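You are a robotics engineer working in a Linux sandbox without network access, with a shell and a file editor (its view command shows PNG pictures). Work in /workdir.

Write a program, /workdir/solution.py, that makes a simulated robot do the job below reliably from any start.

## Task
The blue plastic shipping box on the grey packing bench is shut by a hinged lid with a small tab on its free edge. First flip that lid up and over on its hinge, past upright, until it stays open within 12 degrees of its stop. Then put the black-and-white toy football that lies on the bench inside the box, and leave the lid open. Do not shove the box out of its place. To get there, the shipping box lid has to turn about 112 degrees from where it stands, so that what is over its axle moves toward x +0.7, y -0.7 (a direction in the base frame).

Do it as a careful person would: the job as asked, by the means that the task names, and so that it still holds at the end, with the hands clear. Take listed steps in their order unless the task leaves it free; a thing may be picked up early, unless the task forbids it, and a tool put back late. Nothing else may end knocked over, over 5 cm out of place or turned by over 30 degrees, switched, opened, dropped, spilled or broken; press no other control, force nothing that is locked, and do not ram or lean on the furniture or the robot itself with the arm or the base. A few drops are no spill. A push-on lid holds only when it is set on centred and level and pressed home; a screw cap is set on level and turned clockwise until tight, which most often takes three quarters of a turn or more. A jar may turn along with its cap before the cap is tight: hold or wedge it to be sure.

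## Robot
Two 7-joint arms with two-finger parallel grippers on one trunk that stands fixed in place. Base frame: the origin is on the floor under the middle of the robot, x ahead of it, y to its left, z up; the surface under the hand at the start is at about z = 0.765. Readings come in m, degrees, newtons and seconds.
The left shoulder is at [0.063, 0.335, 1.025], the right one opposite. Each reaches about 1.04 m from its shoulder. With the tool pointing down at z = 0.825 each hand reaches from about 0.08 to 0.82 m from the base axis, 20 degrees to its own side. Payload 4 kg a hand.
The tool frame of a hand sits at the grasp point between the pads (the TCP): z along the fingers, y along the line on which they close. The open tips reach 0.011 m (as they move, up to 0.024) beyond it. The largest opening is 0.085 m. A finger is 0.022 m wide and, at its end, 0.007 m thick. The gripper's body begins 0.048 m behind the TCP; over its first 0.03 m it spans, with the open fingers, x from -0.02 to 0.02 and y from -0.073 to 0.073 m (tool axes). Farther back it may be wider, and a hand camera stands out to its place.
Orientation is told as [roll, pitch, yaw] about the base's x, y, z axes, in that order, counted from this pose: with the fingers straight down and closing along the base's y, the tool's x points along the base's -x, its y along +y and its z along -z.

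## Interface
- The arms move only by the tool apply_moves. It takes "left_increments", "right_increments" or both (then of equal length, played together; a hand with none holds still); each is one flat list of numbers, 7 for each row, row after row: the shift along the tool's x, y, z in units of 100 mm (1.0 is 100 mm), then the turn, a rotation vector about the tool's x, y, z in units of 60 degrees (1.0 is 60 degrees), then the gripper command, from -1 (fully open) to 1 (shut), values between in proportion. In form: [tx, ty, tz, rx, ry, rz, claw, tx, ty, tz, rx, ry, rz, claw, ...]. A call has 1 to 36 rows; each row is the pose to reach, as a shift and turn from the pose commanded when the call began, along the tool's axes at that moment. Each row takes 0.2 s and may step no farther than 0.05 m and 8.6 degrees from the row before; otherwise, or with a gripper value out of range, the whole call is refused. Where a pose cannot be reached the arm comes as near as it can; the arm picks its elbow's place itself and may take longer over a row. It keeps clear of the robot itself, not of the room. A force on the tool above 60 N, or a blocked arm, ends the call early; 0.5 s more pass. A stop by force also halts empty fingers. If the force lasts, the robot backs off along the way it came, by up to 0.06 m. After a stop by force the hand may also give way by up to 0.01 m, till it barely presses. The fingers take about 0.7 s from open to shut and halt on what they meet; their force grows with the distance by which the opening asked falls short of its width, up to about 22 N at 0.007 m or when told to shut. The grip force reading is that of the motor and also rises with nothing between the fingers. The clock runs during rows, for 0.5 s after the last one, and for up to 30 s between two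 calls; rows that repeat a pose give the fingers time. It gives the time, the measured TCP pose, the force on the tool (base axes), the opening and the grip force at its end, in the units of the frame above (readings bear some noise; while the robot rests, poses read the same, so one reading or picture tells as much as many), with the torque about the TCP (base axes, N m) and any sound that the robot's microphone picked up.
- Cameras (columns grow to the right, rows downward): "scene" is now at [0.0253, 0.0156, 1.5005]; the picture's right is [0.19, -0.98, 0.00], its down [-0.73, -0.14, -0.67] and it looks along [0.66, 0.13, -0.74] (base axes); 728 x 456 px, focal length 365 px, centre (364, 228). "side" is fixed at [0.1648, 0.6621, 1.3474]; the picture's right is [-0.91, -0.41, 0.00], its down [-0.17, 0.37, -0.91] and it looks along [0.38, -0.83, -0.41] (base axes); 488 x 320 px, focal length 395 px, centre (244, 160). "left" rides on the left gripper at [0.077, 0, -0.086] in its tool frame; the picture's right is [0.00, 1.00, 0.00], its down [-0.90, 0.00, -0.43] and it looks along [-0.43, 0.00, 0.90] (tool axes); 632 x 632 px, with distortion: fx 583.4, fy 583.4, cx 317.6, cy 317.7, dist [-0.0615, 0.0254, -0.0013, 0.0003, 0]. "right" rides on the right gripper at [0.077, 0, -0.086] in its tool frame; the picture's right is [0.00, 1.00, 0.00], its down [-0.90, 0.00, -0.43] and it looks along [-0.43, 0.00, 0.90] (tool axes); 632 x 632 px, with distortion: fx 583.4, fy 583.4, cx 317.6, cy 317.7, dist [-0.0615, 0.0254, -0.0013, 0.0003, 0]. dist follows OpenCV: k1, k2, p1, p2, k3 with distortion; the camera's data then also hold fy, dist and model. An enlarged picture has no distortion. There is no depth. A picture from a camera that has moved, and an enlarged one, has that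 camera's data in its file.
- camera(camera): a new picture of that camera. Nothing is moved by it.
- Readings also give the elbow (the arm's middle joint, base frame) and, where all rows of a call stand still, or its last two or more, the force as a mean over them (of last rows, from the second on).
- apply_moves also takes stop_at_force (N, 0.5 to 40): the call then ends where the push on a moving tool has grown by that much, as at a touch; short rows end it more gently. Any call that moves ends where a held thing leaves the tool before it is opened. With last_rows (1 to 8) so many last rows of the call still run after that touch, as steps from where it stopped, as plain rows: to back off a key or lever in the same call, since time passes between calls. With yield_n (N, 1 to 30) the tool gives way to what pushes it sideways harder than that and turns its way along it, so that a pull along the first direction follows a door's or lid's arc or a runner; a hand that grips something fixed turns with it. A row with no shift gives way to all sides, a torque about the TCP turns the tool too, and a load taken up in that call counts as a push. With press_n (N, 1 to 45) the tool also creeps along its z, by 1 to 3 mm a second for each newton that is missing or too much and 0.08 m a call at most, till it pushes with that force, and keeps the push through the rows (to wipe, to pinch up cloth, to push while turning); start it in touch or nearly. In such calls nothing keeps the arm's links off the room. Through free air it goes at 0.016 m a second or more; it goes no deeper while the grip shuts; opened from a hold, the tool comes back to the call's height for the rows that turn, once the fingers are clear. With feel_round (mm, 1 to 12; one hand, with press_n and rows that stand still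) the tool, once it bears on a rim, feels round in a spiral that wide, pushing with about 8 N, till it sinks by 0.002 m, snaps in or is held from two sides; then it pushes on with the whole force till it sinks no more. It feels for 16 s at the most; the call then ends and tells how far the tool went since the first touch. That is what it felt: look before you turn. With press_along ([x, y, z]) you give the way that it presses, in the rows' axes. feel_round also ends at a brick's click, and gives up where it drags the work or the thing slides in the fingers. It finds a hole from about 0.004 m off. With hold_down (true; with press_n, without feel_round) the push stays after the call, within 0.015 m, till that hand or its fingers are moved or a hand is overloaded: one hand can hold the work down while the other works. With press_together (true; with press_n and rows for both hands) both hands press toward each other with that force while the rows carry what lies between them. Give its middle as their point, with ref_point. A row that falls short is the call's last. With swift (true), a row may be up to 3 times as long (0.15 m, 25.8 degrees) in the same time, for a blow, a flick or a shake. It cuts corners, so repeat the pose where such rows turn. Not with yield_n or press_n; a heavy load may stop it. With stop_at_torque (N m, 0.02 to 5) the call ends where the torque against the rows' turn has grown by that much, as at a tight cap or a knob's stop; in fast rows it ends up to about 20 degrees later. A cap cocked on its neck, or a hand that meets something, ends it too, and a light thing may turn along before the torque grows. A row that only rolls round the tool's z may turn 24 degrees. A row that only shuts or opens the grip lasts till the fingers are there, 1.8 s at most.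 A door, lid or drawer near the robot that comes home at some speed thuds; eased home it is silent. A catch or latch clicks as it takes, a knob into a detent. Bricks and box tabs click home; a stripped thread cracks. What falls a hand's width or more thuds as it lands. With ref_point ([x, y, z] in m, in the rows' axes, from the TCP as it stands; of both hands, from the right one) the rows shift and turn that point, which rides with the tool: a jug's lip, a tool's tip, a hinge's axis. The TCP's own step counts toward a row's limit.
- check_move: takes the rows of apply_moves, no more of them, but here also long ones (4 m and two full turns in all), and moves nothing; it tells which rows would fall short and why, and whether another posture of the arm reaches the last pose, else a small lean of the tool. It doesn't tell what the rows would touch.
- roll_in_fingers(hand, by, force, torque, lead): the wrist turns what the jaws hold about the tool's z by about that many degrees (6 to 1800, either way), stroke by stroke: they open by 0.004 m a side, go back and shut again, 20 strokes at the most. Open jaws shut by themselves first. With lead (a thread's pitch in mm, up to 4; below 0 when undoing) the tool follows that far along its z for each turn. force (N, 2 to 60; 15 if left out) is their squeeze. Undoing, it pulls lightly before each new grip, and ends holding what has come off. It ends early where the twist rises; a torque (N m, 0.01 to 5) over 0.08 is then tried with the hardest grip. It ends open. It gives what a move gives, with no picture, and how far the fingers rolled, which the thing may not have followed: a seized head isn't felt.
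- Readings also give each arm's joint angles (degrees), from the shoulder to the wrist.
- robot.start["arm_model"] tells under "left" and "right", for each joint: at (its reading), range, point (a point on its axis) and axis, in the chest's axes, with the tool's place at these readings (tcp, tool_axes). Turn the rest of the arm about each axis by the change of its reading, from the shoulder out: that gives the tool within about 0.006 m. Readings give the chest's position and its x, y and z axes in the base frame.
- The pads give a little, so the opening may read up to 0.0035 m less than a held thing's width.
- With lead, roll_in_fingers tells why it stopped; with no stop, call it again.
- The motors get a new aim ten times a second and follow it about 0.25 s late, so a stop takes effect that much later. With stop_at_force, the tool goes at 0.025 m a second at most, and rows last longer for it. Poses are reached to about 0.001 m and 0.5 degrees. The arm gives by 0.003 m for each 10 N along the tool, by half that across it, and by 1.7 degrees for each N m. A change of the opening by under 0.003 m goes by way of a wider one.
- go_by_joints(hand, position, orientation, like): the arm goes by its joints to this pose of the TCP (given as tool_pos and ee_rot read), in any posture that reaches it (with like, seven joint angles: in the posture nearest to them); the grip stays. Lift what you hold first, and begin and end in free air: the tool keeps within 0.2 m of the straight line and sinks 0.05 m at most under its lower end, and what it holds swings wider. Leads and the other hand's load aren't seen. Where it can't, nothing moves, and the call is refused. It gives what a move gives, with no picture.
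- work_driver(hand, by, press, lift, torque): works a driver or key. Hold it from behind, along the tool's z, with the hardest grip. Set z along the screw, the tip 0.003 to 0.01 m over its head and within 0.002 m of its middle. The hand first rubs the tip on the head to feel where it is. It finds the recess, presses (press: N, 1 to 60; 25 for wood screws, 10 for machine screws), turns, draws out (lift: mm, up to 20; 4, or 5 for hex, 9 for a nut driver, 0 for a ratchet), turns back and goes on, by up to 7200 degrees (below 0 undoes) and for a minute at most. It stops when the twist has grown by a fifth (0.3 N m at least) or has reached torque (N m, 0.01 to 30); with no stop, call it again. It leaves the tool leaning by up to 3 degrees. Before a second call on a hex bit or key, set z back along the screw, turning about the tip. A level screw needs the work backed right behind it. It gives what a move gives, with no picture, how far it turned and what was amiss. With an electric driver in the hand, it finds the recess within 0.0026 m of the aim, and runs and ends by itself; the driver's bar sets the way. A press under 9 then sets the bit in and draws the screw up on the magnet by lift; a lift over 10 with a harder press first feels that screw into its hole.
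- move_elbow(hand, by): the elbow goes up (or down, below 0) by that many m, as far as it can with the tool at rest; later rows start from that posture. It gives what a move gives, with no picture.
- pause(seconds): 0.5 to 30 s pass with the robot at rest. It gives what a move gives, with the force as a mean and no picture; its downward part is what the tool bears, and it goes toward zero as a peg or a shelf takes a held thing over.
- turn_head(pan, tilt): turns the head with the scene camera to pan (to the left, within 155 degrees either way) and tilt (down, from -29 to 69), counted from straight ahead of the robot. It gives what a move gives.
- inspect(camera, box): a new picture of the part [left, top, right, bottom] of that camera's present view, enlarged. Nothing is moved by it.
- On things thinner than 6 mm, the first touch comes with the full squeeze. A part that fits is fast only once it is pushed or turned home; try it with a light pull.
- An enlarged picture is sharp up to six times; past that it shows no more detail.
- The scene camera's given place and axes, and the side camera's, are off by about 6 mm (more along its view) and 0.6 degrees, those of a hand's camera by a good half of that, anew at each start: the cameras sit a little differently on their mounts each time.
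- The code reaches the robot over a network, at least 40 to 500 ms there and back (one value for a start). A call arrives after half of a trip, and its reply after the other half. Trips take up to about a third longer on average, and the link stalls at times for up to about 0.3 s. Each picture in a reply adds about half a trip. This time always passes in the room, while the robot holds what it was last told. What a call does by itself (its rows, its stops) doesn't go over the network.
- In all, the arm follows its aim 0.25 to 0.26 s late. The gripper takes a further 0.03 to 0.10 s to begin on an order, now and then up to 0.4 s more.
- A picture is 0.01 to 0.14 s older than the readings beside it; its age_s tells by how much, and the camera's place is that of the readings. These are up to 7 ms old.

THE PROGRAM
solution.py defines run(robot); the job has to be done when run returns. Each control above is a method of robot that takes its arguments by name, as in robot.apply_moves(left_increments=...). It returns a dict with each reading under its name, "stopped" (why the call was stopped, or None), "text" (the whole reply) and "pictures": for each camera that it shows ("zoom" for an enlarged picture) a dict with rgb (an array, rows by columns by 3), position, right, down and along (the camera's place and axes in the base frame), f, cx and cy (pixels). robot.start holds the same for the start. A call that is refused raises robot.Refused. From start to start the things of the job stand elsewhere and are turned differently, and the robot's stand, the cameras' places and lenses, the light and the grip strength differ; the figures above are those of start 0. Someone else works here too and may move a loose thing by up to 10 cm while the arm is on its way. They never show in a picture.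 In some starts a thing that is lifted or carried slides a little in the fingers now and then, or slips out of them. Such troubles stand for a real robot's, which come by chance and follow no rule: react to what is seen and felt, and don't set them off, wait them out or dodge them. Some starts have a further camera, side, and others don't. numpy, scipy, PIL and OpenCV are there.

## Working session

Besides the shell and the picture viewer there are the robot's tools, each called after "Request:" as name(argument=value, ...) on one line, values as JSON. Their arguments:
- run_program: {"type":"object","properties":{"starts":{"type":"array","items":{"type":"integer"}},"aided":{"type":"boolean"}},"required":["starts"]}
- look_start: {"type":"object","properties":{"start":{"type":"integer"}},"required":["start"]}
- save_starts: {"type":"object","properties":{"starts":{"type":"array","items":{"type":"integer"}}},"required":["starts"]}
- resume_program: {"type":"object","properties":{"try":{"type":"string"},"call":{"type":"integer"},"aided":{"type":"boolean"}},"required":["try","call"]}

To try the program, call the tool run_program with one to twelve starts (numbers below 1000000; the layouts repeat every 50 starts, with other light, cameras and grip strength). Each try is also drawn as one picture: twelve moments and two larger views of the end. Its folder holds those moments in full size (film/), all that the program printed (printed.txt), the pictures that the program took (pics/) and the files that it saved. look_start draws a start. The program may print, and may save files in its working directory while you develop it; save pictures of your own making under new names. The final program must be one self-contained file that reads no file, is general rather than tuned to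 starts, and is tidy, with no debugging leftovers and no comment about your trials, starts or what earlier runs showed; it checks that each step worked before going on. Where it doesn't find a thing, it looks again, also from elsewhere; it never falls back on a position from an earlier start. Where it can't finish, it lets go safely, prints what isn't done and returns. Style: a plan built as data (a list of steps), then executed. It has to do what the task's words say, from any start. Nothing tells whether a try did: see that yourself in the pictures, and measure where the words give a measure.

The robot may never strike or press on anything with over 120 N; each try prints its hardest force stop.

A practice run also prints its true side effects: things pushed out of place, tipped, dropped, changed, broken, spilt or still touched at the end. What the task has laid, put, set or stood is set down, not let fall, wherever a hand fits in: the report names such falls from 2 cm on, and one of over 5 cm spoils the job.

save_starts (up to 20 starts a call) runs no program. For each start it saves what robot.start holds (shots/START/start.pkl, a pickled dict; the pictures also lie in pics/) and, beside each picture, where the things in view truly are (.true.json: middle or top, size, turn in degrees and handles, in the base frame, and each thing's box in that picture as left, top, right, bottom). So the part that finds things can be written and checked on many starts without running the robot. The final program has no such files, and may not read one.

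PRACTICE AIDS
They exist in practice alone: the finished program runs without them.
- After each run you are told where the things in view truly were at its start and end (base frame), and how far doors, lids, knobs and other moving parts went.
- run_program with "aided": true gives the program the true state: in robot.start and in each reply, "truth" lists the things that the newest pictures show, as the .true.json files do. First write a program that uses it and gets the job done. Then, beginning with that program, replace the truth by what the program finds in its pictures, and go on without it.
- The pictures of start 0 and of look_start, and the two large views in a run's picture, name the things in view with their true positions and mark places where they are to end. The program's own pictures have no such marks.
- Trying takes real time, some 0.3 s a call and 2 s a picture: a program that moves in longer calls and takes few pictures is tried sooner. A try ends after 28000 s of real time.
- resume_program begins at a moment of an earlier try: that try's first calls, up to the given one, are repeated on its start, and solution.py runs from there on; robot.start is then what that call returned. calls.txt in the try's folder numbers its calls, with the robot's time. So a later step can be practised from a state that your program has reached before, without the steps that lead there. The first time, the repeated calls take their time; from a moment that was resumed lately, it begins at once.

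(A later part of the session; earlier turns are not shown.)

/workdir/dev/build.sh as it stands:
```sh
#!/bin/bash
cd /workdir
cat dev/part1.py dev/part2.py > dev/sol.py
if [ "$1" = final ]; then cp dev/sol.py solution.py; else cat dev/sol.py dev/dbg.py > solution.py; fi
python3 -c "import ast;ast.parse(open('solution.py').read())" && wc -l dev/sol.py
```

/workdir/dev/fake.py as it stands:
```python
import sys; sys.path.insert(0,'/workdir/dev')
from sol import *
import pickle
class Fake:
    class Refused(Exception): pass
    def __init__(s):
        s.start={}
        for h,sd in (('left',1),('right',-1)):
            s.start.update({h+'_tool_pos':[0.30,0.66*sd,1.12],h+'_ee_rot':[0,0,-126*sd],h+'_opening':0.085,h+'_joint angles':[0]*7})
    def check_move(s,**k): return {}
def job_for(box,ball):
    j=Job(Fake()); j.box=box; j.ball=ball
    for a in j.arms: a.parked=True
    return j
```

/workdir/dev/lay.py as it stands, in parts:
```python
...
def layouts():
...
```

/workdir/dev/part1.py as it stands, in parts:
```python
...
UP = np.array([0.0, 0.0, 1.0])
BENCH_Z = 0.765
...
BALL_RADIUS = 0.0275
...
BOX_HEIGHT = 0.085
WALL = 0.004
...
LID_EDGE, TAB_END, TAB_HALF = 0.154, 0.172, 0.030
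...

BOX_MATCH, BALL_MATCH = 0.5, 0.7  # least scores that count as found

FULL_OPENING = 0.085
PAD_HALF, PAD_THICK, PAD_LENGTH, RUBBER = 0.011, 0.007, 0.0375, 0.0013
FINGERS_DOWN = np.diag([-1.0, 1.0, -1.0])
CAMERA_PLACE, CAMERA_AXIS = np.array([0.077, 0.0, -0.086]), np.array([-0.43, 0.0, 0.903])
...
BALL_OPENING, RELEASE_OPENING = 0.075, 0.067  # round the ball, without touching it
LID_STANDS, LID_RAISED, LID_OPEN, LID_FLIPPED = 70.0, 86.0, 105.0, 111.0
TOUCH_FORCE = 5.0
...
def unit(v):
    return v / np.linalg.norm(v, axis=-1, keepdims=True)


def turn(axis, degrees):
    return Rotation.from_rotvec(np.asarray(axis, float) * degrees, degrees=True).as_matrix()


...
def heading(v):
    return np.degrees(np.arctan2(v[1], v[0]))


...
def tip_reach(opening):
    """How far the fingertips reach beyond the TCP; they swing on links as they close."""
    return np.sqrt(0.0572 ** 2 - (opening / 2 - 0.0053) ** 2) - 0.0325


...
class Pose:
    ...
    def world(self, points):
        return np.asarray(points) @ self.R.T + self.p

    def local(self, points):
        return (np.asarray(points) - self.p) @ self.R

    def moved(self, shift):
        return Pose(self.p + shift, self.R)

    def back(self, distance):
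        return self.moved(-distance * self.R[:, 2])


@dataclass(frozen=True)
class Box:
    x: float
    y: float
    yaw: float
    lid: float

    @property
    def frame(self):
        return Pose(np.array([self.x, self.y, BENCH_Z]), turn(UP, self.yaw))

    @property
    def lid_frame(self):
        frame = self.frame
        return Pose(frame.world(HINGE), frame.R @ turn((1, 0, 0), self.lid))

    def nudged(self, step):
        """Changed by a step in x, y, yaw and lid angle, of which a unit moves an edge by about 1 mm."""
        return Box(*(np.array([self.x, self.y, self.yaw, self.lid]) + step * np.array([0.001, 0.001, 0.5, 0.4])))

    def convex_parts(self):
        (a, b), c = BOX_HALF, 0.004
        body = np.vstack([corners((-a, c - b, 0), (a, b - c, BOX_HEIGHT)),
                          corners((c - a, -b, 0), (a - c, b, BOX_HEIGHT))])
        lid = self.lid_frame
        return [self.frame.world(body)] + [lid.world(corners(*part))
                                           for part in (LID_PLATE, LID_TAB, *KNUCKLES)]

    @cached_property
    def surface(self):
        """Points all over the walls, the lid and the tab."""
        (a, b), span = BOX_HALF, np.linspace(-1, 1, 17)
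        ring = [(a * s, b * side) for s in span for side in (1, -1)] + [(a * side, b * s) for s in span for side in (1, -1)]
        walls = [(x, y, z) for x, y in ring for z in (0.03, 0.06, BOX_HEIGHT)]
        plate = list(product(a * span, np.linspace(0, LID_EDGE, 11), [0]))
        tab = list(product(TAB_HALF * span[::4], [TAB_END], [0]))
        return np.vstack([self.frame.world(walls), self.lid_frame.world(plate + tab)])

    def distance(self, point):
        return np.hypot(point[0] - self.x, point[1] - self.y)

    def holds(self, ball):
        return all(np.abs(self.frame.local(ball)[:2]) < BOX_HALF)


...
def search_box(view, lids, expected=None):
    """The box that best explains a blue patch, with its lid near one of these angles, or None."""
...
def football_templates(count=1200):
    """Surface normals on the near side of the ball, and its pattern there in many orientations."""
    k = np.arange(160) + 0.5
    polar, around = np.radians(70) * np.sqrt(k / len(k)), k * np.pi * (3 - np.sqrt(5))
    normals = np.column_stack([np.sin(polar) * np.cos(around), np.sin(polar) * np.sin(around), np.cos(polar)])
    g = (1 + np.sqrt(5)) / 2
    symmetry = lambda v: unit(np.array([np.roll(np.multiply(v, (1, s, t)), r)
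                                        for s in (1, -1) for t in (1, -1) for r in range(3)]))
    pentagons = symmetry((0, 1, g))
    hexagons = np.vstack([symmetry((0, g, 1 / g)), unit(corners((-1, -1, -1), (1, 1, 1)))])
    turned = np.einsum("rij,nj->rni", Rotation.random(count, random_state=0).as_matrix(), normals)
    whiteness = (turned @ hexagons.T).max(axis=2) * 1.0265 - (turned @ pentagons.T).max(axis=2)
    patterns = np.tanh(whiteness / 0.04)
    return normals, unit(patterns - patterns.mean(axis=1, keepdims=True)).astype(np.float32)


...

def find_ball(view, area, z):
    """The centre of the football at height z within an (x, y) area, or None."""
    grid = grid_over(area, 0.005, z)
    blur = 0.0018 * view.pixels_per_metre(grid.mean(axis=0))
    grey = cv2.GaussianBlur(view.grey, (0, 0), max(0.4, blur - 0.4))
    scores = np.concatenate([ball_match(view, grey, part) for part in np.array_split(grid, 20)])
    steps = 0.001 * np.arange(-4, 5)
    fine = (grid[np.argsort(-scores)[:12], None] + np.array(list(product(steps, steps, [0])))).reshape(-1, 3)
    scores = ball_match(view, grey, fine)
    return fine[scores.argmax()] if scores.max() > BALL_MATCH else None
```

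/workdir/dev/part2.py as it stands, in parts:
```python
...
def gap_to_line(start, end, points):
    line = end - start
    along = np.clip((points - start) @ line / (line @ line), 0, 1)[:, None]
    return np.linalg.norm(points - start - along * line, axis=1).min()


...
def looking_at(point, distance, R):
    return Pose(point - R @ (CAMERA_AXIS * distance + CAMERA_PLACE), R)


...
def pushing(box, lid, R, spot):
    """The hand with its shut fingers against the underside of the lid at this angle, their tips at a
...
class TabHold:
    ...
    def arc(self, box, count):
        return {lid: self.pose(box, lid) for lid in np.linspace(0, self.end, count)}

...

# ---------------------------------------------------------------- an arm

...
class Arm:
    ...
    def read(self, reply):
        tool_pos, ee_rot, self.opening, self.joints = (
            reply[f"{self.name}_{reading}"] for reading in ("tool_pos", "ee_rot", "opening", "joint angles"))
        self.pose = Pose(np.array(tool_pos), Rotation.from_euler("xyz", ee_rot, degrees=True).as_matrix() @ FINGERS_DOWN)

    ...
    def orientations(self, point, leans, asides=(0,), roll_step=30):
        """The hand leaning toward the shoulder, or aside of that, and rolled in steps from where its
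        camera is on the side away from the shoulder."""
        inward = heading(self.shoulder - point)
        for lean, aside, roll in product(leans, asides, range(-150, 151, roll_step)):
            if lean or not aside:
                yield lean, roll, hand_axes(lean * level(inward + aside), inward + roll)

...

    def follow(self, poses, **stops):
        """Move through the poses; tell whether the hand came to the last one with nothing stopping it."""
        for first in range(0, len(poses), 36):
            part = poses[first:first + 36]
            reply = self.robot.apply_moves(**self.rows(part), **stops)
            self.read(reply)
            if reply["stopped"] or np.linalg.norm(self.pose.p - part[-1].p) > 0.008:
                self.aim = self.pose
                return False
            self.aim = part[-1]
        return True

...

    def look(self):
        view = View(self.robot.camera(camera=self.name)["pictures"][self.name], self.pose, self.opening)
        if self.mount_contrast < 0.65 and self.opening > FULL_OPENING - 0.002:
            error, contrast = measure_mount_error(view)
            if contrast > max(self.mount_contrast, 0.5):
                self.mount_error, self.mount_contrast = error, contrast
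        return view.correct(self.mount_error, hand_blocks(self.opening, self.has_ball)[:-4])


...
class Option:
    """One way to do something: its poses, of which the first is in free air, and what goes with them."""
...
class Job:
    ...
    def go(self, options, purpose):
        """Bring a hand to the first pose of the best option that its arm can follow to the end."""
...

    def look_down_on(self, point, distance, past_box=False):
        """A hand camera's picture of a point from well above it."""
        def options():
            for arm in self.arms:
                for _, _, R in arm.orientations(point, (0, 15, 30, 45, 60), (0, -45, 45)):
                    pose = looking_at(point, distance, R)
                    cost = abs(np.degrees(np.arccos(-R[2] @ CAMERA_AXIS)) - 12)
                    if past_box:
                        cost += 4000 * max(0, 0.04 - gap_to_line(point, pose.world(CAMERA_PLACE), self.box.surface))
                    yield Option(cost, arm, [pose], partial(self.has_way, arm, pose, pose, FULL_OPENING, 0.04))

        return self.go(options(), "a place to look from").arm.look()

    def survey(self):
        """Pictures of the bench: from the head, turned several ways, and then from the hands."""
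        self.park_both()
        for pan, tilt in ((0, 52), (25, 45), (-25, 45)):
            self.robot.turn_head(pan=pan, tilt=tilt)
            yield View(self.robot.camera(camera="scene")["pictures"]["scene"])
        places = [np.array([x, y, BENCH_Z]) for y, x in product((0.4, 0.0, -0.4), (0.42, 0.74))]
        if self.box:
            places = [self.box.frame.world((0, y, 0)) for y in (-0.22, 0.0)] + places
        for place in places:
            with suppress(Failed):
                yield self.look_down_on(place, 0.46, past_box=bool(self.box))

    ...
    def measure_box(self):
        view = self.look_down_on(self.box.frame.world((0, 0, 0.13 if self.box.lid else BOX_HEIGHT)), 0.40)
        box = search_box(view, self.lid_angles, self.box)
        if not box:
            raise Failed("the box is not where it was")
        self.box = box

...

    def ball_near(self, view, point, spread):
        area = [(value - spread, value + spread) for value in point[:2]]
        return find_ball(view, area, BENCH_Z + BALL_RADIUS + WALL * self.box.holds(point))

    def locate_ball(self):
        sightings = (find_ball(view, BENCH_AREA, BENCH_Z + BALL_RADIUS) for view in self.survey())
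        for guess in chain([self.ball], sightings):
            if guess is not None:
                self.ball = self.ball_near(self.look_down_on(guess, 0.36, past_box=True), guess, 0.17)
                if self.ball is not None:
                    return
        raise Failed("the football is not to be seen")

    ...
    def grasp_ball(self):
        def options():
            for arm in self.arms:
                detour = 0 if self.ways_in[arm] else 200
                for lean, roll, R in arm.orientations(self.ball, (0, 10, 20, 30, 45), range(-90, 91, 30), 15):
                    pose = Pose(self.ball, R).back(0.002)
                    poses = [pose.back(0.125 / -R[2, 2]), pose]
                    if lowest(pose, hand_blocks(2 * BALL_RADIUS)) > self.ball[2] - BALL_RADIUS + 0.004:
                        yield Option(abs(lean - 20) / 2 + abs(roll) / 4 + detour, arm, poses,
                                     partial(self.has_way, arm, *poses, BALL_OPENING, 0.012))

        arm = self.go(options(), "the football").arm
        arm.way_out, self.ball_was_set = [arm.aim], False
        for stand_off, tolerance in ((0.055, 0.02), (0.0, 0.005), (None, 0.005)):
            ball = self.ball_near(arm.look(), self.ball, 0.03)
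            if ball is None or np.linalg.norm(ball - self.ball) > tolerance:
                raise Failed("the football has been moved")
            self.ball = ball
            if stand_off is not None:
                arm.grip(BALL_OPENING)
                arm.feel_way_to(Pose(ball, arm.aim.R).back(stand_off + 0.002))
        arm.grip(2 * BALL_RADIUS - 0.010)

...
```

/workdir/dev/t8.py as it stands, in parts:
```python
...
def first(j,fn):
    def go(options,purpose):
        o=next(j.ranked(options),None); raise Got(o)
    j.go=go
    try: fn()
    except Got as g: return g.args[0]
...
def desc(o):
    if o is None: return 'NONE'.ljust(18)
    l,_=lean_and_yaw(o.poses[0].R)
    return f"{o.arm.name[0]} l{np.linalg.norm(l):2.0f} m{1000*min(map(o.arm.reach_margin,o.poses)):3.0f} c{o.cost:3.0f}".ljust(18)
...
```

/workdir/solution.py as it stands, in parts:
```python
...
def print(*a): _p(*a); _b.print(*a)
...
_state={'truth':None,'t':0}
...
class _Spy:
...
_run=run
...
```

```bash
cd /workdir; python3 - <<'E'
s=open('dev/part1.py').read()
def rep(a,b,n=1):
    global s
    assert s.count(a)>=1,a
    s=s.replace(a,b)
rep("np.radians(70) * np.sqrt","np.radians(60) * np.sqrt")
rep("BOX_MATCH, BALL_MATCH = 0.5, 0.7  # least scores that count as found","BOX_MATCH, BALL_MATCH, CLOSE_BALL_MATCH = 0.5, 0.72, 0.6  # least scores that count as found")
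rep("def find_ball(view, area, z):","def find_ball(view, area, z, least=BALL_MATCH):")
rep("scores.max() > BALL_MATCH else","scores.max() > least else")
open('dev/part1.py','w').write(s)
s=open('dev/part2.py').read()
rep('''    def ball_near(self, view, point, spread):
        area = [(value - spread, value + spread) for value in point[:2]]
        return find_ball(view, area, BENCH_Z + BALL_RADIUS + WALL * self.box.holds(point))
''','''    def ball_near(self, view, point, spread, least=BALL_MATCH):
        area = [(value - spread, value + spread) for value in point[:2]]
        return find_ball(view, area, BENCH_Z + BALL_RADIUS + WALL * self.box.holds(point), least)
''')
rep("((0.055, 0.02), (0.0, 0.005), (None, 0.005)):\n            ball = self.ball_near(arm.look(), self.ball, 0.03)","((0.055, 0.02), (0.0, 0.01), (None, 0.01)):\n            ball = self.ball_near(arm.look(), self.ball, 0.03, CLOSE_BALL_MATCH)")
rep('''            self.read(reply)
            if reply["stopped"] or np.linalg.norm(self.pose.p - part[-1].p) > 0.008:
''','''            self.read(reply)
            if reply["stopped"] or not self.is_at(part[-1]):
''')
rep('''    def follow(self, poses, **stops):''','''    def is_at(self, pose):
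        """Whether the hand is at this pose, or gets there once it has settled."""
        if np.linalg.norm(self.pose.p - pose.p) > 0.008:
            self.read(self.robot.pause(seconds=1.0))
        return np.linalg.norm(self.pose.p - pose.p) <= 0.008

    def follow(self, poses, **stops):''')
rep('''    def look(self):
''','''    def look(self):
        self.read(self.robot.pause(seconds=0.5))
''')
old=s[s.index("    def look_down_on"):s.index("    def survey")]
rep(old,'''    def look_down_on(self, point, distance, hindrance):
        """A hand camera's picture of a point from well above it. The hindrance rates the camera's place."""
        def options():
            for arm in self.arms:
                for _, _, R in arm.orientations(point, (0, 15, 30, 45, 60), (0, -45, 45)):
                    pose = looking_at(point, distance, R)
                    slant = np.degrees(np.arccos(-R[2] @ CAMERA_AXIS))
                    yield Option(abs(slant - 12) + hindrance(pose.world(CAMERA_PLACE), point), arm, [pose],
                                 partial(self.has_way, arm, pose, pose, FULL_OPENING, 0.04))

        return self.go(options(), "a place to look from").arm.look()

    def box_in_the_way(self, camera, point):
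        return 4000 * max(0, 0.04 - gap_to_line(point, camera, self.box.surface)) if self.box else 0

    def lid_seen_edge_on(self, camera, _):
        """At a grazing angle the lid mirrors the bench and loses its colour."""
        return 200 * max(0, 0.45 - abs(unit(self.box.lid_frame.local(camera))[2]))

''')
rep("0.46, past_box=bool(self.box))","0.46, self.box_in_the_way)")
rep("0.36, past_box=True)","0.36, self.box_in_the_way)")
rep('''        view = self.look_down_on(self.box.frame.world((0, 0, 0.13 if self.box.lid else BOX_HEIGHT)), 0.40)
        box = search_box(view, self.lid_angles, self.box)
''','''        middle = self.box.frame.world((0, -0.02, 0.13) if self.box.lid else (0, 0, BOX_HEIGHT))
        box = search_box(self.look_down_on(middle, 0.40, self.lid_seen_edge_on), self.lid_angles, self.box)
''')
open('dev/part2.py','w').write(s)
E
cat > dev/exp1.py <<'E'

def _raise(self):
    arm=self.arm; arc=list(self.hold.arc(self.box,36).values()); off=arc[0].local(self.box.lid_frame.world((0,TAB_END-0.005,0.001)))
    def rep(k):
        _state['spy'].camera(camera=arm.name); T=_state['truth']; l=T['shipping box lid']; c=T['shipping box']['centre']
        f=unit((np.array(c)-l['pivot'])*[1,1,0]); f2=np.cross(UP,np.array(l['axis'],float)); f2*=np.sign(f2@f)
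        tb=Box(c[0],c[1],heading(f2)-90,l['now'])
        _b.print(k,f"lid {l['now']:.1f} pad@lid",(1000*tb.lid_frame.local(arm.pose.world(off))).round(1),'box',(1000*self.box.frame.local(c)-[0,0,42]).round(0),'open',arm.opening)
    rep(0)
    for k in range(0,36,6):
        ok=arm.follow(arc[k:k+6],stop_at_force=15); rep(k+6)
        if not ok: _b.print('stopped'); break
    raise SystemExit
PLAN=[replace(s,do=_raise) if s.name=='raise the lid' else s for s in PLAN]
def run(robot):
    _state['spy']=_Spy(robot)
    try: _run(_state['spy'])
    except SystemExit: pass
E
dev/build.sh; cat dev/exp1.py >> solution.py
```

```text
1024 dev/sol.py
```

Request:
run_program(starts=[6,11,14,7], aided=true)

```text
start 6: the program ran to its end; ended at 59 s after 33 calls; force stops 0; side effects: none; picture: runs/016_start6/film.png
truly, at the start (base frame, m): shipping box lid middle [0.521, 0.154, 0.853], turned to -0.0 degrees (shut 0.0, open 112.0); toy football middle [0.791, -0.072, 0.792], turned 79.0 degrees; shipping box middle [0.521, 0.157, 0.807], turned 4.0 degrees
truly, at the end (base frame, m): shipping box lid middle [0.517, 0.236, 0.934], turned to 89.3 degrees (shut 0.0, open 112.0); toy football middle [0.791, -0.072, 0.792], turned 79.0 degrees; shipping box middle [0.523, 0.156, 0.807], turned 5.0 degrees
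truly, parts that move: shipping box lid turns from 0 (shut) to 112 (open) degrees: -0 at the start, -0 to 89.3 on the way, 89.3 at the end
0 lid -0.0 pad@lid [ -0.5 165.4  -1. ] box [-1.  1.  0.] open 0.0602
6 lid 13.1 pad@lid [  0.6 165.4  -1.8] box [-1. -0.  0.] open 0.0602
12 lid 28.3 pad@lid [ -0.2 165.   -3. ] box [-1. -0.  0.] open 0.0602
18 lid 43.8 pad@lid [ -0.6 164.6  -4.4] box [-1.  1.  0.] open 0.0602
24 lid 58.7 pad@lid [  0.5 163.5  -4.5] box [-2.  2.  0.] open 0.0602
30 lid 74.4 pad@lid [  0.4 162.6  -5.8] box [-2.  2.  1.] open 0.0602
36 lid 89.3 pad@lid [ -0.9 162.   -5.6] box [-2.  2.  0.] open 0.0583
stopped

start 11: the program ran to its end; ended at 72 s after 33 calls; force stops 0; side effects: ship box lid is still touched; picture: runs/016_start11/film.png
truly, at the start (base frame, m): shipping box lid middle [0.405, -0.094, 0.853], turned to -0.0 degrees (shut 0.0, open 112.0); toy football middle [0.683, -0.284, 0.792], turned 3.0 degrees; shipping box middle [0.408, -0.094, 0.807], turned -92.0 degrees
truly, at the end (base frame, m): shipping box lid middle [0.485, -0.095, 0.938], turned to 91.5 degrees (shut 0.0, open 112.0); toy football middle [0.683, -0.284, 0.792], turned 3.0 degrees; shipping box middle [0.405, -0.093, 0.809], turned -92.0 degrees; start button middle [0.79, -0.238, 0.829], slid to -0.0 (shut 0.0, open 0.005); stop button middle [0.79, -0.3, 0.829], slid to -0.0 (shut 0.0, open 0.005)
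truly, parts that move: shipping box lid turns from 0 (shut) to 112 (open) degrees: -0 at the start, -0 to 91.6 on the way, 91.5 at the end; start button slides from 0 (shut) to 5 (open) mm: -0 at the start, -0 to -0 on the way, -0 at the end; stop button slides from 0 (shut) to 5 (open) mm: -0 at the start, -0 to -0 on the way, -0 at the end
0 lid -0.0 pad@lid [  0.7 164.7   0.8] box [-0.  1.  0.] open 0.0597
6 lid 12.4 pad@lid [-3.000e-01  1.645e+02 -1.000e-01] box [-0.  1.  0.] open 0.0597
12 lid 28.0 pad@lid [ -0.5 165.   -1.5] box [1. 1. 0.] open 0.0597
18 lid 43.6 pad@lid [ -0.  164.6  -3.3] box [-0.  1.  0.] open 0.0597
24 lid 58.7 pad@lid [-1.000e-01  1.639e+02 -4.800e+00] box [1. 1. 0.] open 0.0597
30 lid 75.1 pad@lid [  0.7 162.8  -6.1] box [0. 4. 1.] open 0.0597
36 lid 91.5 pad@lid [  0.4 164.3 -10.6] box [0. 4. 2.] open 0.0597

start 14: the program ran to its end; ended at 86 s after 45 calls; force stops 0; side effects: ship box lid is still touched; picture: runs/016_start14/film.png
truly, at the start (base frame, m): shipping box lid middle [0.721, 0.094, 0.853], turned to -0.0 degrees (shut 0.0, open 112.0); toy football middle [0.55, -0.154, 0.792], turned 121.0 degrees; shipping box middle [0.724, 0.094, 0.807], turned -96.0 degrees
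truly, at the end (base frame, m): shipping box lid middle [0.829, 0.139, 0.935], turned to 88.3 degrees (shut 0.0, open 112.0); toy football middle [0.55, -0.154, 0.792], turned 121.0 degrees; shipping box middle [0.753, 0.147, 0.808], turned -96.0 degrees; grey order bin middle [0.95, 0.3, 0.812], turned 0.0 degrees; start button middle [0.84, -0.238, 0.829], slid to -0.0 (shut 0.0, open 0.005); main switch middle [0.92, -0.246, 0.832], turned to 90.0 degrees (shut 0.0, open 90.0)
truly, parts that move: shipping box lid turns from 0 (shut) to 112 (open) degrees: -0 at the start, -0 to 88.4 on the way, 88.3 at the end; start button slides from 0 (shut) to 5 (open) mm: -0 at the start, -0 to -0 on the way, -0 at the end; main switch turns from 0 (shut) to 90 (open) degrees: 90 at the start, 90 to 90 on the way, 90 at the end
Could not take hold of the tab: the box has been moved.
0 lid -0.0 pad@lid [  0.7 169.7   0.6] box [-1. -1.  0.] open 0.0601
6 lid 12.5 pad@lid [ -0.4 170.5  -0.8] box [-1. -2.  0.] open 0.0601
12 lid 27.5 pad@lid [ -0.6 169.2  -1.9] box [-1. -2.  0.] open 0.0601
18 lid 42.3 pad@lid [ -0.4 168.2  -3.2] box [-1. -2.  0.] open 0.0601
24 lid 57.9 pad@lid [-1.000e-01  1.667e+02 -5.000e+00] box [-1. -1.  0.] open 0.0601
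30 lid 73.0 pad@lid [ 1.000e-01  1.649e+02 -5.600e+00] box [-2. -0.  0.] open 0.0601
36 lid 88.3 pad@lid [ -0.7 164.4  -7. ] box [-1. -0.  1.] open 0.0601

start 7: the program ran to its end; ended at 63 s after 33 calls; force stops 0; side effects: none; picture: runs/016_start7/film.png
truly, at the start (base frame, m): shipping box lid middle [0.501, 0.08, 0.853], turned to -0.0 degrees (shut 0.0, open 112.0); toy football middle [0.688, -0.381, 0.792], turned -16.0 degrees; shipping box middle [0.503, 0.082, 0.807], turned -52.0 degrees
truly, at the end (base frame, m): shipping box lid middle [0.565, 0.13, 0.934], turned to 88.4 degrees (shut 0.0, open 112.0); toy football middle [0.688, -0.381, 0.792], turned -16.0 degrees; shipping box middle [0.503, 0.081, 0.807], turned -52.0 degrees; biscuit box middle [0.67, 0.463, 0.82], turned -84.0 degrees
truly, parts that move: shipping box lid turns from 0 (shut) to 112 (open) degrees: -0 at the start, -0 to 88.4 on the way, 88.4 at the end
0 lid -0.0 pad@lid [-1.00e-01  1.66e+02  6.00e-01] box [2. 1. 0.] open 0.06
6 lid 12.4 pad@lid [  0.2 166.6  -0.2] box [ 1. -2.  0.] open 0.06
12 lid 27.5 pad@lid [  0.3 166.3  -1.5] box [ 2. -1.  0.] open 0.06
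18 lid 42.6 pad@lid [ -0.8 166.   -2.6] box [ 2. -1.  0.] open 0.06
24 lid 57.8 pad@lid [ -0.4 165.   -3.9] box [ 1. -0.  0.] open 0.06
30 lid 73.7 pad@lid [  0.  164.3  -5.2] box [-0.  2.  0.] open 0.06
36 lid 88.4 pad@lid [  0.4 165.2  -6.7] box [1. 1. 0.] open 0.0585
```

```bash
cd /workdir; python3 - <<'E'
s=open('dev/part2.py').read()
def rep(a,b,n=1):
    global s
    assert s.count(a)>=1,a
    s=s.replace(a,b)
old=s[s.index("@dataclass(frozen=True)\nclass TabHold"):s.index("# ---------------------------------------------------------------- an arm")]
rep(old,'''@dataclass(frozen=True)
class TabHold:
    """A way to raise the lid by its tab, up to the angle end. The hand tilts toward the box's front, by
    tilt at first and by last_tilt at last. With no skew, the fingers pinch both ends of the tab; leaning
    along the hinge by skew, they are shut and hook under one end."""
    tilt: float
    last_tilt: float
    skew: float
    end: float

    def pose(self, box, lid):
        progress = lid / self.end
        tilted = box.frame.R @ turn((1, 0, 0), -self.tilt - (self.last_tilt - self.tilt) * progress)
        camera_on_top = turn(UP, 90 if self.tilt > -25 else -90)
        R = tilted @ turn((0, 1, 0), self.skew) @ camera_on_top @ FINGERS_DOWN
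        if self.skew:
            inward = np.interp(lid, (10, 70), (0, 0.011))
            spot = (np.sign(self.skew) * (TAB_HALF - 0.004 - inward), TAB_END - 0.001 - inward)
            return pushing(box, lid, R, spot).moved(-0.004 * UP * (1 - progress))
        # The tab pivots where it crosses the pads' rim: their end if they come from the front, else their side.
        farther = np.interp(self.tilt, (-60, -20), (0.004, 0))
        outward, depth = (0.002, 0) if self.tilt > 20 else (PAD_HALF, 0.0045 + farther)
        pivot = replace(box, lid=lid).lid_frame.world((0, LID_EDGE + 0.007 + farther - 0.001 * progress, 0))
        return Pose(pivot + outward * tilted[:, 1], R).back(tip_reach(2 * TAB_HALF) - depth)

    def arc(self, box, count):
        return {lid: self.pose(box, lid) for lid in np.linspace(0, self.end, count)}

    @property
    def awkwardness(self):
        if self.skew:
            return self.last_tilt / 2 + abs(abs(self.skew) - 45) + 50 + LID_FLIPPED - self.end
        slips_off = 2 * max(0, self.last_tilt + 10) if self.tilt <= 20 else 0
        return abs(self.tilt) / 3 + slips_off + 2 * (self.end - LID_RAISED)


# A pinched tab drags the box once the lid is past upright, so a push does the rest where it can.
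TAB_HOLDS = [TabHold(*hold) for hold in chain(
    product((-45, -35, -25, -20, -10, 0), (-45, -35, -25, -15, -10, -5, 0, 5), [0], [LID_RAISED]),
    product((30, 40, 50), (10, 20, 30, 40, 50), [0], [LID_RAISED]),
    product((-60, -55), [-55], [0], [LID_FLIPPED]),
    product((15, 25, 35), (15, 25, 35, 50, 65), (-55, -45, -35, 35, 45, 55), (LID_RAISED, LID_FLIPPED)))]


''')
rep("return abs(self.tilt) / 3 + slips_off","return (abs(self.tilt) + abs(self.last_tilt - self.tilt)) / 3 + slips_off")
open('dev/part2.py','w').write(s)
s=open('dev/part1.py').read()
rep("70.0, 86.0, 105.0, 111.0","70.0, 84.0, 105.0, 111.0")
open('dev/part1.py','w').write(s)
s=open('dev/exp1.py').read()
rep("(0,TAB_END-0.005,0.001)","(0,0.161,0.0)")
rep("(1000*tb.lid_frame.local(arm.pose.world(off))).round(1)","(1000*tb.lid_frame.local(arm.pose.world(off))).round(1).tolist()[1:]")
rep("(1000*self.box.frame.local(c)-[0,0,42]).round(0)","(1000*self.box.frame.local(c)-[0,0,42]).round().astype(int)")
rep("    rep(0)\n","    _b.print(self.hold); rep(0)\n")
rep("range(0,36,6)","range(0,36,9)"); rep("k+6","k+9")
open('dev/exp1.py','w').write(s)
E
dev/build.sh; cat dev/exp1.py >> solution.py; cd dev; cat > t17.py <<'E'
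from t8 import *
for s,L in layouts().items():
    box=Box(L['c'][0],L['c'][1],heading(L['f'])-90,0); j=job_for(box,None); a=first(j,j.take_tab)
    print(s,desc(a),a and tuple(a.detail.__dict__.values()),end=' | ' if s%2==0 else '\n')
E
python3 t17.py
```

```text
1025 dev/sol.py
0 r l30 m 44 c 10    (30, 30, 0, 84.0) | 1 l l25 m 33 c 13    (-25, -10, 0, 84.0)
2 l l10 m 53 c  3    (-10, -10, 0, 84.0) | 3 l l10 m 60 c  3    (-10, -10, 0, 84.0)
4 r l45 m 35 c 15    (-45, -45, 0, 84.0) | 5 l l10 m 76 c  3    (-10, -10, 0, 84.0)
6 l l10 m 66 c  3    (-10, -10, 0, 84.0) | 7 l l10 m 81 c  3    (-10, -10, 0, 84.0)
8 l l55 m 65 c 62    (35, 25, -45, 111.0) | 9 l l30 m 75 c 10    (30, 30, 0, 84.0)
10 l l30 m 62 c 10    (30, 30, 0, 84.0) | 11 l l30 m 71 c 10    (30, 30, 0, 84.0)
12 l l20 m 80 c  8    (-20, -25, 0, 84.0) | 13 l l25 m 40 c  8    (-25, -25, 0, 84.0)
14 l l30 m 67 c 10    (30, 30, 0, 84.0) | 15 l l10 m 63 c  3    (-10, -10, 0, 84.0)
16 l l30 m 58 c 10    (30, 30, 0, 84.0) | 17 l l25 m 96 c  8    (-25, -25, 0, 84.0)
18 l l 0 m 66 c  3    (0, -10, 0, 84.0) | 19 l l25 m 76 c  8    (-25, -25, 0, 84.0)
20 l l25 m 88 c  8    (-25, -25, 0, 84.0) | 21 l l25 m 65 c  8    (-25, -25, 0, 84.0)
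22 l l 0 m 49 c  3    (0, -10, 0, 84.0) | 23 l l10 m 58 c  3    (-10, -10, 0, 84.0)
24 l l30 m 72 c 10    (30, 30, 0, 84.0) | 25 l l10 m 79 c  3    (-10, -10, 0, 84.0)
26 l l10 m 71 c  3    (-10, -10, 0, 84.0) | 27 l l25 m 50 c  8    (-25, -25, 0, 84.0)
28 l l25 m 42 c  8    (-25, -25, 0, 84.0) | 29 l l10 m 82 c  3    (-10, -10, 0, 84.0)
```

Request:
run_program(starts=[6,11,14,7,4,1,22,12], aided=true)

```text
start 6: the program ran to its end; ended at 77 s after 44 calls; force stops 0; side effects: ship box lid is still touched; picture: runs/017_start6/film.png
truly, at the start (base frame, m): shipping box lid middle [0.521, 0.154, 0.853], turned to -0.0 degrees (shut 0.0, open 112.0); toy football middle [0.791, -0.072, 0.792], turned 79.0 degrees; shipping box middle [0.521, 0.157, 0.807], turned 4.0 degrees
truly, at the end (base frame, m): shipping box lid middle [0.516, 0.233, 0.933], turned to 82.3 degrees (shut 0.0, open 112.0); toy football middle [0.791, -0.072, 0.792], turned 79.0 degrees; shipping box middle [0.522, 0.164, 0.807], turned 5.0 degrees
truly, parts that move: shipping box lid turns from 0 (shut) to 112 (open) degrees: -0 at the start, -0 to 82.3 on the way, 82.3 at the end
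Could not take hold of the tab: the box has been moved.
TabHold(tilt=-10, last_tilt=-10, skew=0, end=84.0)
0 lid -0.0 pad@lid [159.7, -0.9] box [-1  1  0] open 0.0601
9 lid 18.1 pad@lid [160.6, 0.9] box [-2 -2  0] open 0.0601
18 lid 39.9 pad@lid [160.6, 1.1] box [-1 -3  0] open 0.0601
27 lid 60.9 pad@lid [161.4, 0.6] box [-1 -4  0] open 0.0601
36 lid 82.2 pad@lid [159.1, 0.4] box [-1 -6  0] open 0.0601

start 11: the program ran to its end; ended at 65 s after 29 calls; force stops 0; side effects: ship box lid is still touched; picture: runs/017_start11/film.png
truly, at the start (base frame, m): shipping box lid middle [0.405, -0.094, 0.853], turned to -0.0 degrees (shut 0.0, open 112.0); toy football middle [0.683, -0.284, 0.792], turned 3.0 degrees; shipping box middle [0.408, -0.094, 0.807], turned -92.0 degrees
truly, at the end (base frame, m): shipping box lid middle [0.48, -0.096, 0.933], turned to 81.0 degrees (shut 0.0, open 112.0); toy football middle [0.683, -0.284, 0.792], turned 3.0 degrees; shipping box middle [0.413, -0.094, 0.807], turned -92.0 degrees; start button middle [0.79, -0.238, 0.829], slid to -0.0 (shut 0.0, open 0.005); stop button middle [0.79, -0.3, 0.829], slid to -0.0 (shut 0.0, open 0.005)
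truly, parts that move: shipping box lid turns from 0 (shut) to 112 (open) degrees: -0 at the start, -0 to 81 on the way, 81 at the end; start button slides from 0 (shut) to 5 (open) mm: -0 at the start, -0 to -0 on the way, -0 at the end; stop button slides from 0 (shut) to 5 (open) mm: -0 at the start, -0 to -0 on the way, -0 at the end
TabHold(tilt=30, last_tilt=30, skew=0, end=84.0)
0 lid -0.0 pad@lid [163.2, -1.5] box [-1  0  0] open 0.06
9 lid 18.4 pad@lid [162.5, -1.0] box [0 1 0] open 0.06
18 lid 39.2 pad@lid [162.4, -1.1] box [ 1 -2  0] open 0.06
27 lid 60.0 pad@lid [161.7, 0.6] box [ 0 -4  0] open 0.06
36 lid 81.0 pad@lid [161.1, 1.0] box [ 0 -5  0] open 0.06

start 14: the program ran to its end; ended at 66 s after 29 calls; force stops 0; side effects: ship box lid is still touched; picture: runs/017_start14/film.png
truly, at the start (base frame, m): shipping box lid middle [0.721, 0.094, 0.853], turned to -0.0 degrees (shut 0.0, open 112.0); toy football middle [0.55, -0.154, 0.792], turned 121.0 degrees; shipping box middle [0.724, 0.094, 0.807], turned -96.0 degrees
truly, at the end (base frame, m): shipping box lid middle [0.797, 0.089, 0.933], turned to 83.0 degrees (shut 0.0, open 112.0); toy football middle [0.55, -0.154, 0.792], turned 121.0 degrees; shipping box middle [0.727, 0.096, 0.807], turned -96.0 degrees; grey order bin middle [0.95, 0.3, 0.812], turned 0.0 degrees; start button middle [0.84, -0.238, 0.829], slid to -0.0 (shut 0.0, open 0.005); main switch middle [0.92, -0.246, 0.832], turned to 90.0 degrees (shut 0.0, open 90.0); stop button middle [0.84, -0.3, 0.829], slid to -0.0 (shut 0.0, open 0.005)
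truly, parts that move: shipping box lid turns from 0 (shut) to 112 (open) degrees: -0 at the start, -0 to 83 on the way, 83 at the end; start button slides from 0 (shut) to 5 (open) mm: -0 at the start, -0 to -0 on the way, -0 at the end; main switch turns from 0 (shut) to 90 (open) degrees: 90 at the start, 90 to 90 on the way, 90 at the end; stop button slides from 0 (shut) to 5 (open) mm: -0 at the start, -0 to -0 on the way, -0 at the end
TabHold(tilt=30, last_tilt=30, skew=0, end=84.0)
0 lid -0.0 pad@lid [161.9, -2.2] box [ 2 -1  0] open 0.0599
9 lid 18.9 pad@lid [160.8, -1.2] box [ 1 -2  0] open 0.0599
18 lid 40.3 pad@lid [160.0, -0.9] box [ 2 -2  0] open 0.0599
27 lid 61.6 pad@lid [158.7, 0.4] box [ 2 -2  0] open 0.0599
36 lid 83.0 pad@lid [158.0, 0.5] box [ 2 -3  0] open 0.0599

start 7: the program ran to its end; ended at 77 s after 41 calls; force stops 0; side effects: ship box lid is still touched; picture: runs/017_start7/film.png
truly, at the start (base frame, m): shipping box lid middle [0.501, 0.08, 0.853], turned to -0.0 degrees (shut 0.0, open 112.0); toy football middle [0.688, -0.381, 0.792], turned -16.0 degrees; shipping box middle [0.503, 0.082, 0.807], turned -52.0 degrees
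truly, at the end (base frame, m): shipping box lid middle [0.647, 0.112, 0.934], turned to 83.9 degrees (shut 0.0, open 112.0); toy football middle [0.688, -0.381, 0.792], turned -16.0 degrees; shipping box middle [0.592, 0.066, 0.808], turned -50.0 degrees; grey order bin middle [0.95, 0.2, 0.812], turned 0.0 degrees; biscuit box middle [0.67, 0.463, 0.82], turned -84.0 degrees
truly, parts that move: shipping box lid turns from 0 (shut) to 112 (open) degrees: -0 at the start, -0 to 83.9 on the way, 83.9 at the end
Could not take hold of the tab: the box has been moved.
TabHold(tilt=30, last_tilt=30, skew=0, end=84.0)
0 lid -0.0 pad@lid [161.9, -2.1] box [ 1 -1  0] open 0.0599
9 lid 19.5 pad@lid [160.9, -1.4] box [0 0 0] open 0.0599
18 lid 40.7 pad@lid [160.0, -0.5] box [ 2 -1  0] open 0.0599
27 lid 61.9 pad@lid [159.2, 0.5] box [1 0 0] open 0.0599
36 lid 83.9 pad@lid [159.7, 1.3] box [-1  1  1] open 0.0599

start 4: the program ran to its end; ended at 68 s after 31 calls; force stops 0; side effects: ship box lid is still touched; picture: runs/017_start4/film.png
truly, at the start (base frame, m): shipping box lid middle [0.812, -0.024, 0.853], turned to -0.0 degrees (shut 0.0, open 112.0); toy football middle [0.46, -0.18, 0.792], turned 152.0 degrees; shipping box middle [0.809, -0.024, 0.807], turned 86.0 degrees
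truly, at the end (base frame, m): shipping box lid middle [0.738, -0.019, 0.933], turned to 80.1 degrees (shut 0.0, open 112.0); toy football middle [0.46, -0.18, 0.792], turned 152.0 degrees; shipping box middle [0.804, -0.024, 0.807], turned 86.0 degrees; start button middle [0.89, -0.238, 0.829], slid to -0.0 (shut 0.0, open 0.005); stop button middle [0.89, -0.3, 0.829], slid to -0.0 (shut 0.0, open 0.005); main switch middle [0.97, -0.246, 0.832], turned to 90.0 degrees (shut 0.0, open 90.0); jog button middle [0.89, -0.362, 0.829], slid to -0.0 (shut 0.0, open 0.005); lane selector middle [0.97, -0.34, 0.832], turned to -60.0 degrees (shut -60.0, open 60.0)
truly, parts that move: shipping box lid turns from 0 (shut) to 112 (open) degrees: -0 at the start, -0 to 80.1 on the way, 80.1 at the end; start button slides from 0 (shut) to 5 (open) mm: -0 at the start, -0 to -0 on the way, -0 at the end; stop button slides from 0 (shut) to 5 (open) mm: -0 at the start, -0 to -0 on the way, -0 at the end; main switch turns from 0 (shut) to 90 (open) degrees: 90 at the start, 90 to 90 on the way, 90 at the end; jog button slides from 0 (shut) to 5 (open) mm: -0 at the start, -0 to -0 on the way, -0 at the end; lane selector turns from -60 (shut) to 60 (open) degrees: -60 at the start, -60 to -60 on the way, -60 at the end; reset button slides from 0 (shut) to 5 (open) mm: -0 at the start, -0 to -0 on the way, -0 at the end; direction selector turns from -45 (shut) to 45 (open) degrees: 45 at the start, 45 to 45 on the way, 45 at the end
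TabHold(tilt=-45, last_tilt=-45, skew=0, end=84.0)
0 lid -0.0 pad@lid [160.5, 0.7] box [0 1 0] open 0.0601
9 lid 18.4 pad@lid [160.5, 3.8] box [-1  1  0] open 0.0601
18 lid 39.3 pad@lid [162.2, 6.4] box [-1  0  0] open 0.0601
27 lid 59.4 pad@lid [164.9, 7.9] box [-1 -3  0] open 0.0601
36 lid 80.1 pad@lid [166.6, 9.5] box [ 0 -4  0] open 0.0601

start 1: the program ran to its end; ended at 61 s after 29 calls; force stops 0; side effects: ship box lid is still touched; picture: runs/017_start1/film.png
truly, at the start (base frame, m): shipping box lid middle [0.47, 0.187, 0.853], turned to -0.0 degrees (shut 0.0, open 112.0); toy football middle [0.541, -0.059, 0.792], turned 28.0 degrees; shipping box middle [0.468, 0.189, 0.807], turned 44.0 degrees
truly, at the end (base frame, m): shipping box lid middle [0.415, 0.247, 0.931], turned to 73.3 degrees (shut 0.0, open 112.0); toy football middle [0.541, -0.059, 0.792], turned 28.0 degrees; shipping box middle [0.456, 0.205, 0.809], turned 44.0 degrees
truly, parts that move: shipping box lid turns from 0 (shut) to 112 (open) degrees: -0 at the start, -0 to 73.3 on the way, 73.3 at the end
TabHold(tilt=-25, last_tilt=-10, skew=0, end=84.0)
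0 lid -0.0 pad@lid [160.4, 1.1] box [-2  2  0] open 0.0597
9 lid 18.4 pad@lid [161.3, 3.8] box [-2  1  0] open 0.0597
18 lid 38.6 pad@lid [162.9, 5.8] box [-1 -1  0] open 0.0597
27 lid 57.8 pad@lid [164.9, 7.8] box [-2 -6  0] open 0.0597
36 lid 73.3 pad@lid [166.8, 10.9] box [ -2 -18   2] open 0.0597

start 22: the program ran to its end; ended at 85 s after 41 calls; force stops 0; side effects: ship box lid is still touched; picture: runs/017_start22/film.png
truly, at the start (base frame, m): shipping box lid middle [0.456, 0.041, 0.853], turned to -0.0 degrees (shut 0.0, open 112.0); toy football middle [0.522, -0.287, 0.792], turned -94.0 degrees; shipping box middle [0.458, 0.039, 0.807], turned -137.0 degrees
truly, at the end (base frame, m): shipping box lid middle [0.548, 0.048, 0.933], turned to 80.3 degrees (shut 0.0, open 112.0); toy football middle [0.522, -0.287, 0.792], turned -94.0 degrees; shipping box middle [0.503, 0.097, 0.807], turned -137.0 degrees
truly, parts that move: shipping box lid turns from 0 (shut) to 112 (open) degrees: -0 at the start, -0 to 80.3 on the way, 80.3 at the end
Could not take hold of the tab: the box has been moved.
TabHold(tilt=0, last_tilt=-10, skew=0, end=84.0)
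0 lid -0.0 pad@lid [161.1, 1.3] box [ 0 -1  0] open 0.0601
9 lid 18.5 pad@lid [162.4, 2.0] box [ 0 -3  0] open 0.0601
18 lid 39.2 pad@lid [163.2, 2.5] box [ 2 -4  0] open 0.0601
27 lid 59.7 pad@lid [163.8, 2.4] box [ 0 -7  0] open 0.0601
36 lid 80.3 pad@lid [163.2, 2.3] box [ 1 -9  0] open 0.0601

start 12: the program ran to its end; ended at 71 s after 41 calls; force stops 0; side effects: ship box lid is still touched; picture: runs/017_start12/film.png
truly, at the start (base frame, m): shipping box lid middle [0.66, 0.137, 0.853], turned to -0.0 degrees (shut 0.0, open 112.0); toy football middle [0.459, 0.269, 0.792], turned 141.0 degrees; shipping box middle [0.659, 0.14, 0.807], turned 30.0 degrees
truly, at the end (base frame, m): shipping box lid middle [0.695, 0.162, 0.932], turned to 76.7 degrees (shut 0.0, open 112.0); toy football middle [0.459, 0.269, 0.792], turned 141.0 degrees; shipping box middle [0.728, 0.11, 0.807], turned 32.0 degrees; grey order bin middle [1.0, 0.25, 0.812], turned 0.0 degrees
truly, parts that move: shipping box lid turns from 0 (shut) to 112 (open) degrees: -0 at the start, -0 to 76.7 on the way, 76.7 at the end; start button slides from 0 (shut) to 5 (open) mm: -0 at the start, -0 to -0 on the way, -0 at the end; main switch turns from 0 (shut) to 90 (open) degrees: 90 at the start, 90 to 90 on the way, 90 at the end; stop button slides from 0 (shut) to 5 (open) mm: -0 at the start, -0 to -0 on the way, -0 at the end; jog button slides from 0 (shut) to 5 (open) mm: -0 at the start, -0 to -0 on the way, -0 at the end
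Could not take hold of the tab: the box has been moved.
TabHold(tilt=-35, last_tilt=-35, skew=0, end=84.0)
0 lid -0.0 pad@lid [162.5, -2.6] box [-3 -1  0] open 0.0602
9 lid 18.2 pad@lid [161.8, 0.6] box [-1 -2  0] open 0.0602
18 lid 38.1 pad@lid [163.2, 3.6] box [ 0 -6  0] open 0.0602
27 lid 59.0 pad@lid [164.7, 4.1] box [ -1 -11   0] open 0.0602
36 lid 76.7 pad@lid [163.8, 3.5] box [ -1 -19   0] open 0.0602
```

```bash
cd /workdir; python3 - <<'E'
s=open('dev/part2.py').read()
def rep(a,b,n=1):
    global s
    assert s.count(a)>=1,a
    s=s.replace(a,b)
old=s[s.index("        # The tab pivots where"):s.index("        return Pose(pivot + outward")]
rep(old,'''        # Only the tab's last few millimetres lie between the pads, so that it pivots there easily.
        if self.tilt > 20:
            from_end, outward, depth = 0.005, 0.002, 0.0
        else:
            from_end, outward, depth = 0.003, np.interp(self.tilt, (-60, -45), (0.009, 0.0075)), 0.005
        pivot = replace(box, lid=lid).lid_frame.world((0, TAB_END - from_end, 0.001))
''')
open('dev/part2.py','w').write(s)
s=open('dev/exp1.py').read()
rep("(0,0.161,0.0)","(0,0.169,0.001)")
rep("range(0,36,9)","range(0,36,12)"); rep("k+9","k+12")
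open('dev/exp1.py','w').write(s)
E
dev/build.sh; cat dev/exp1.py >> solution.py
```

```text
1027 dev/sol.py
```

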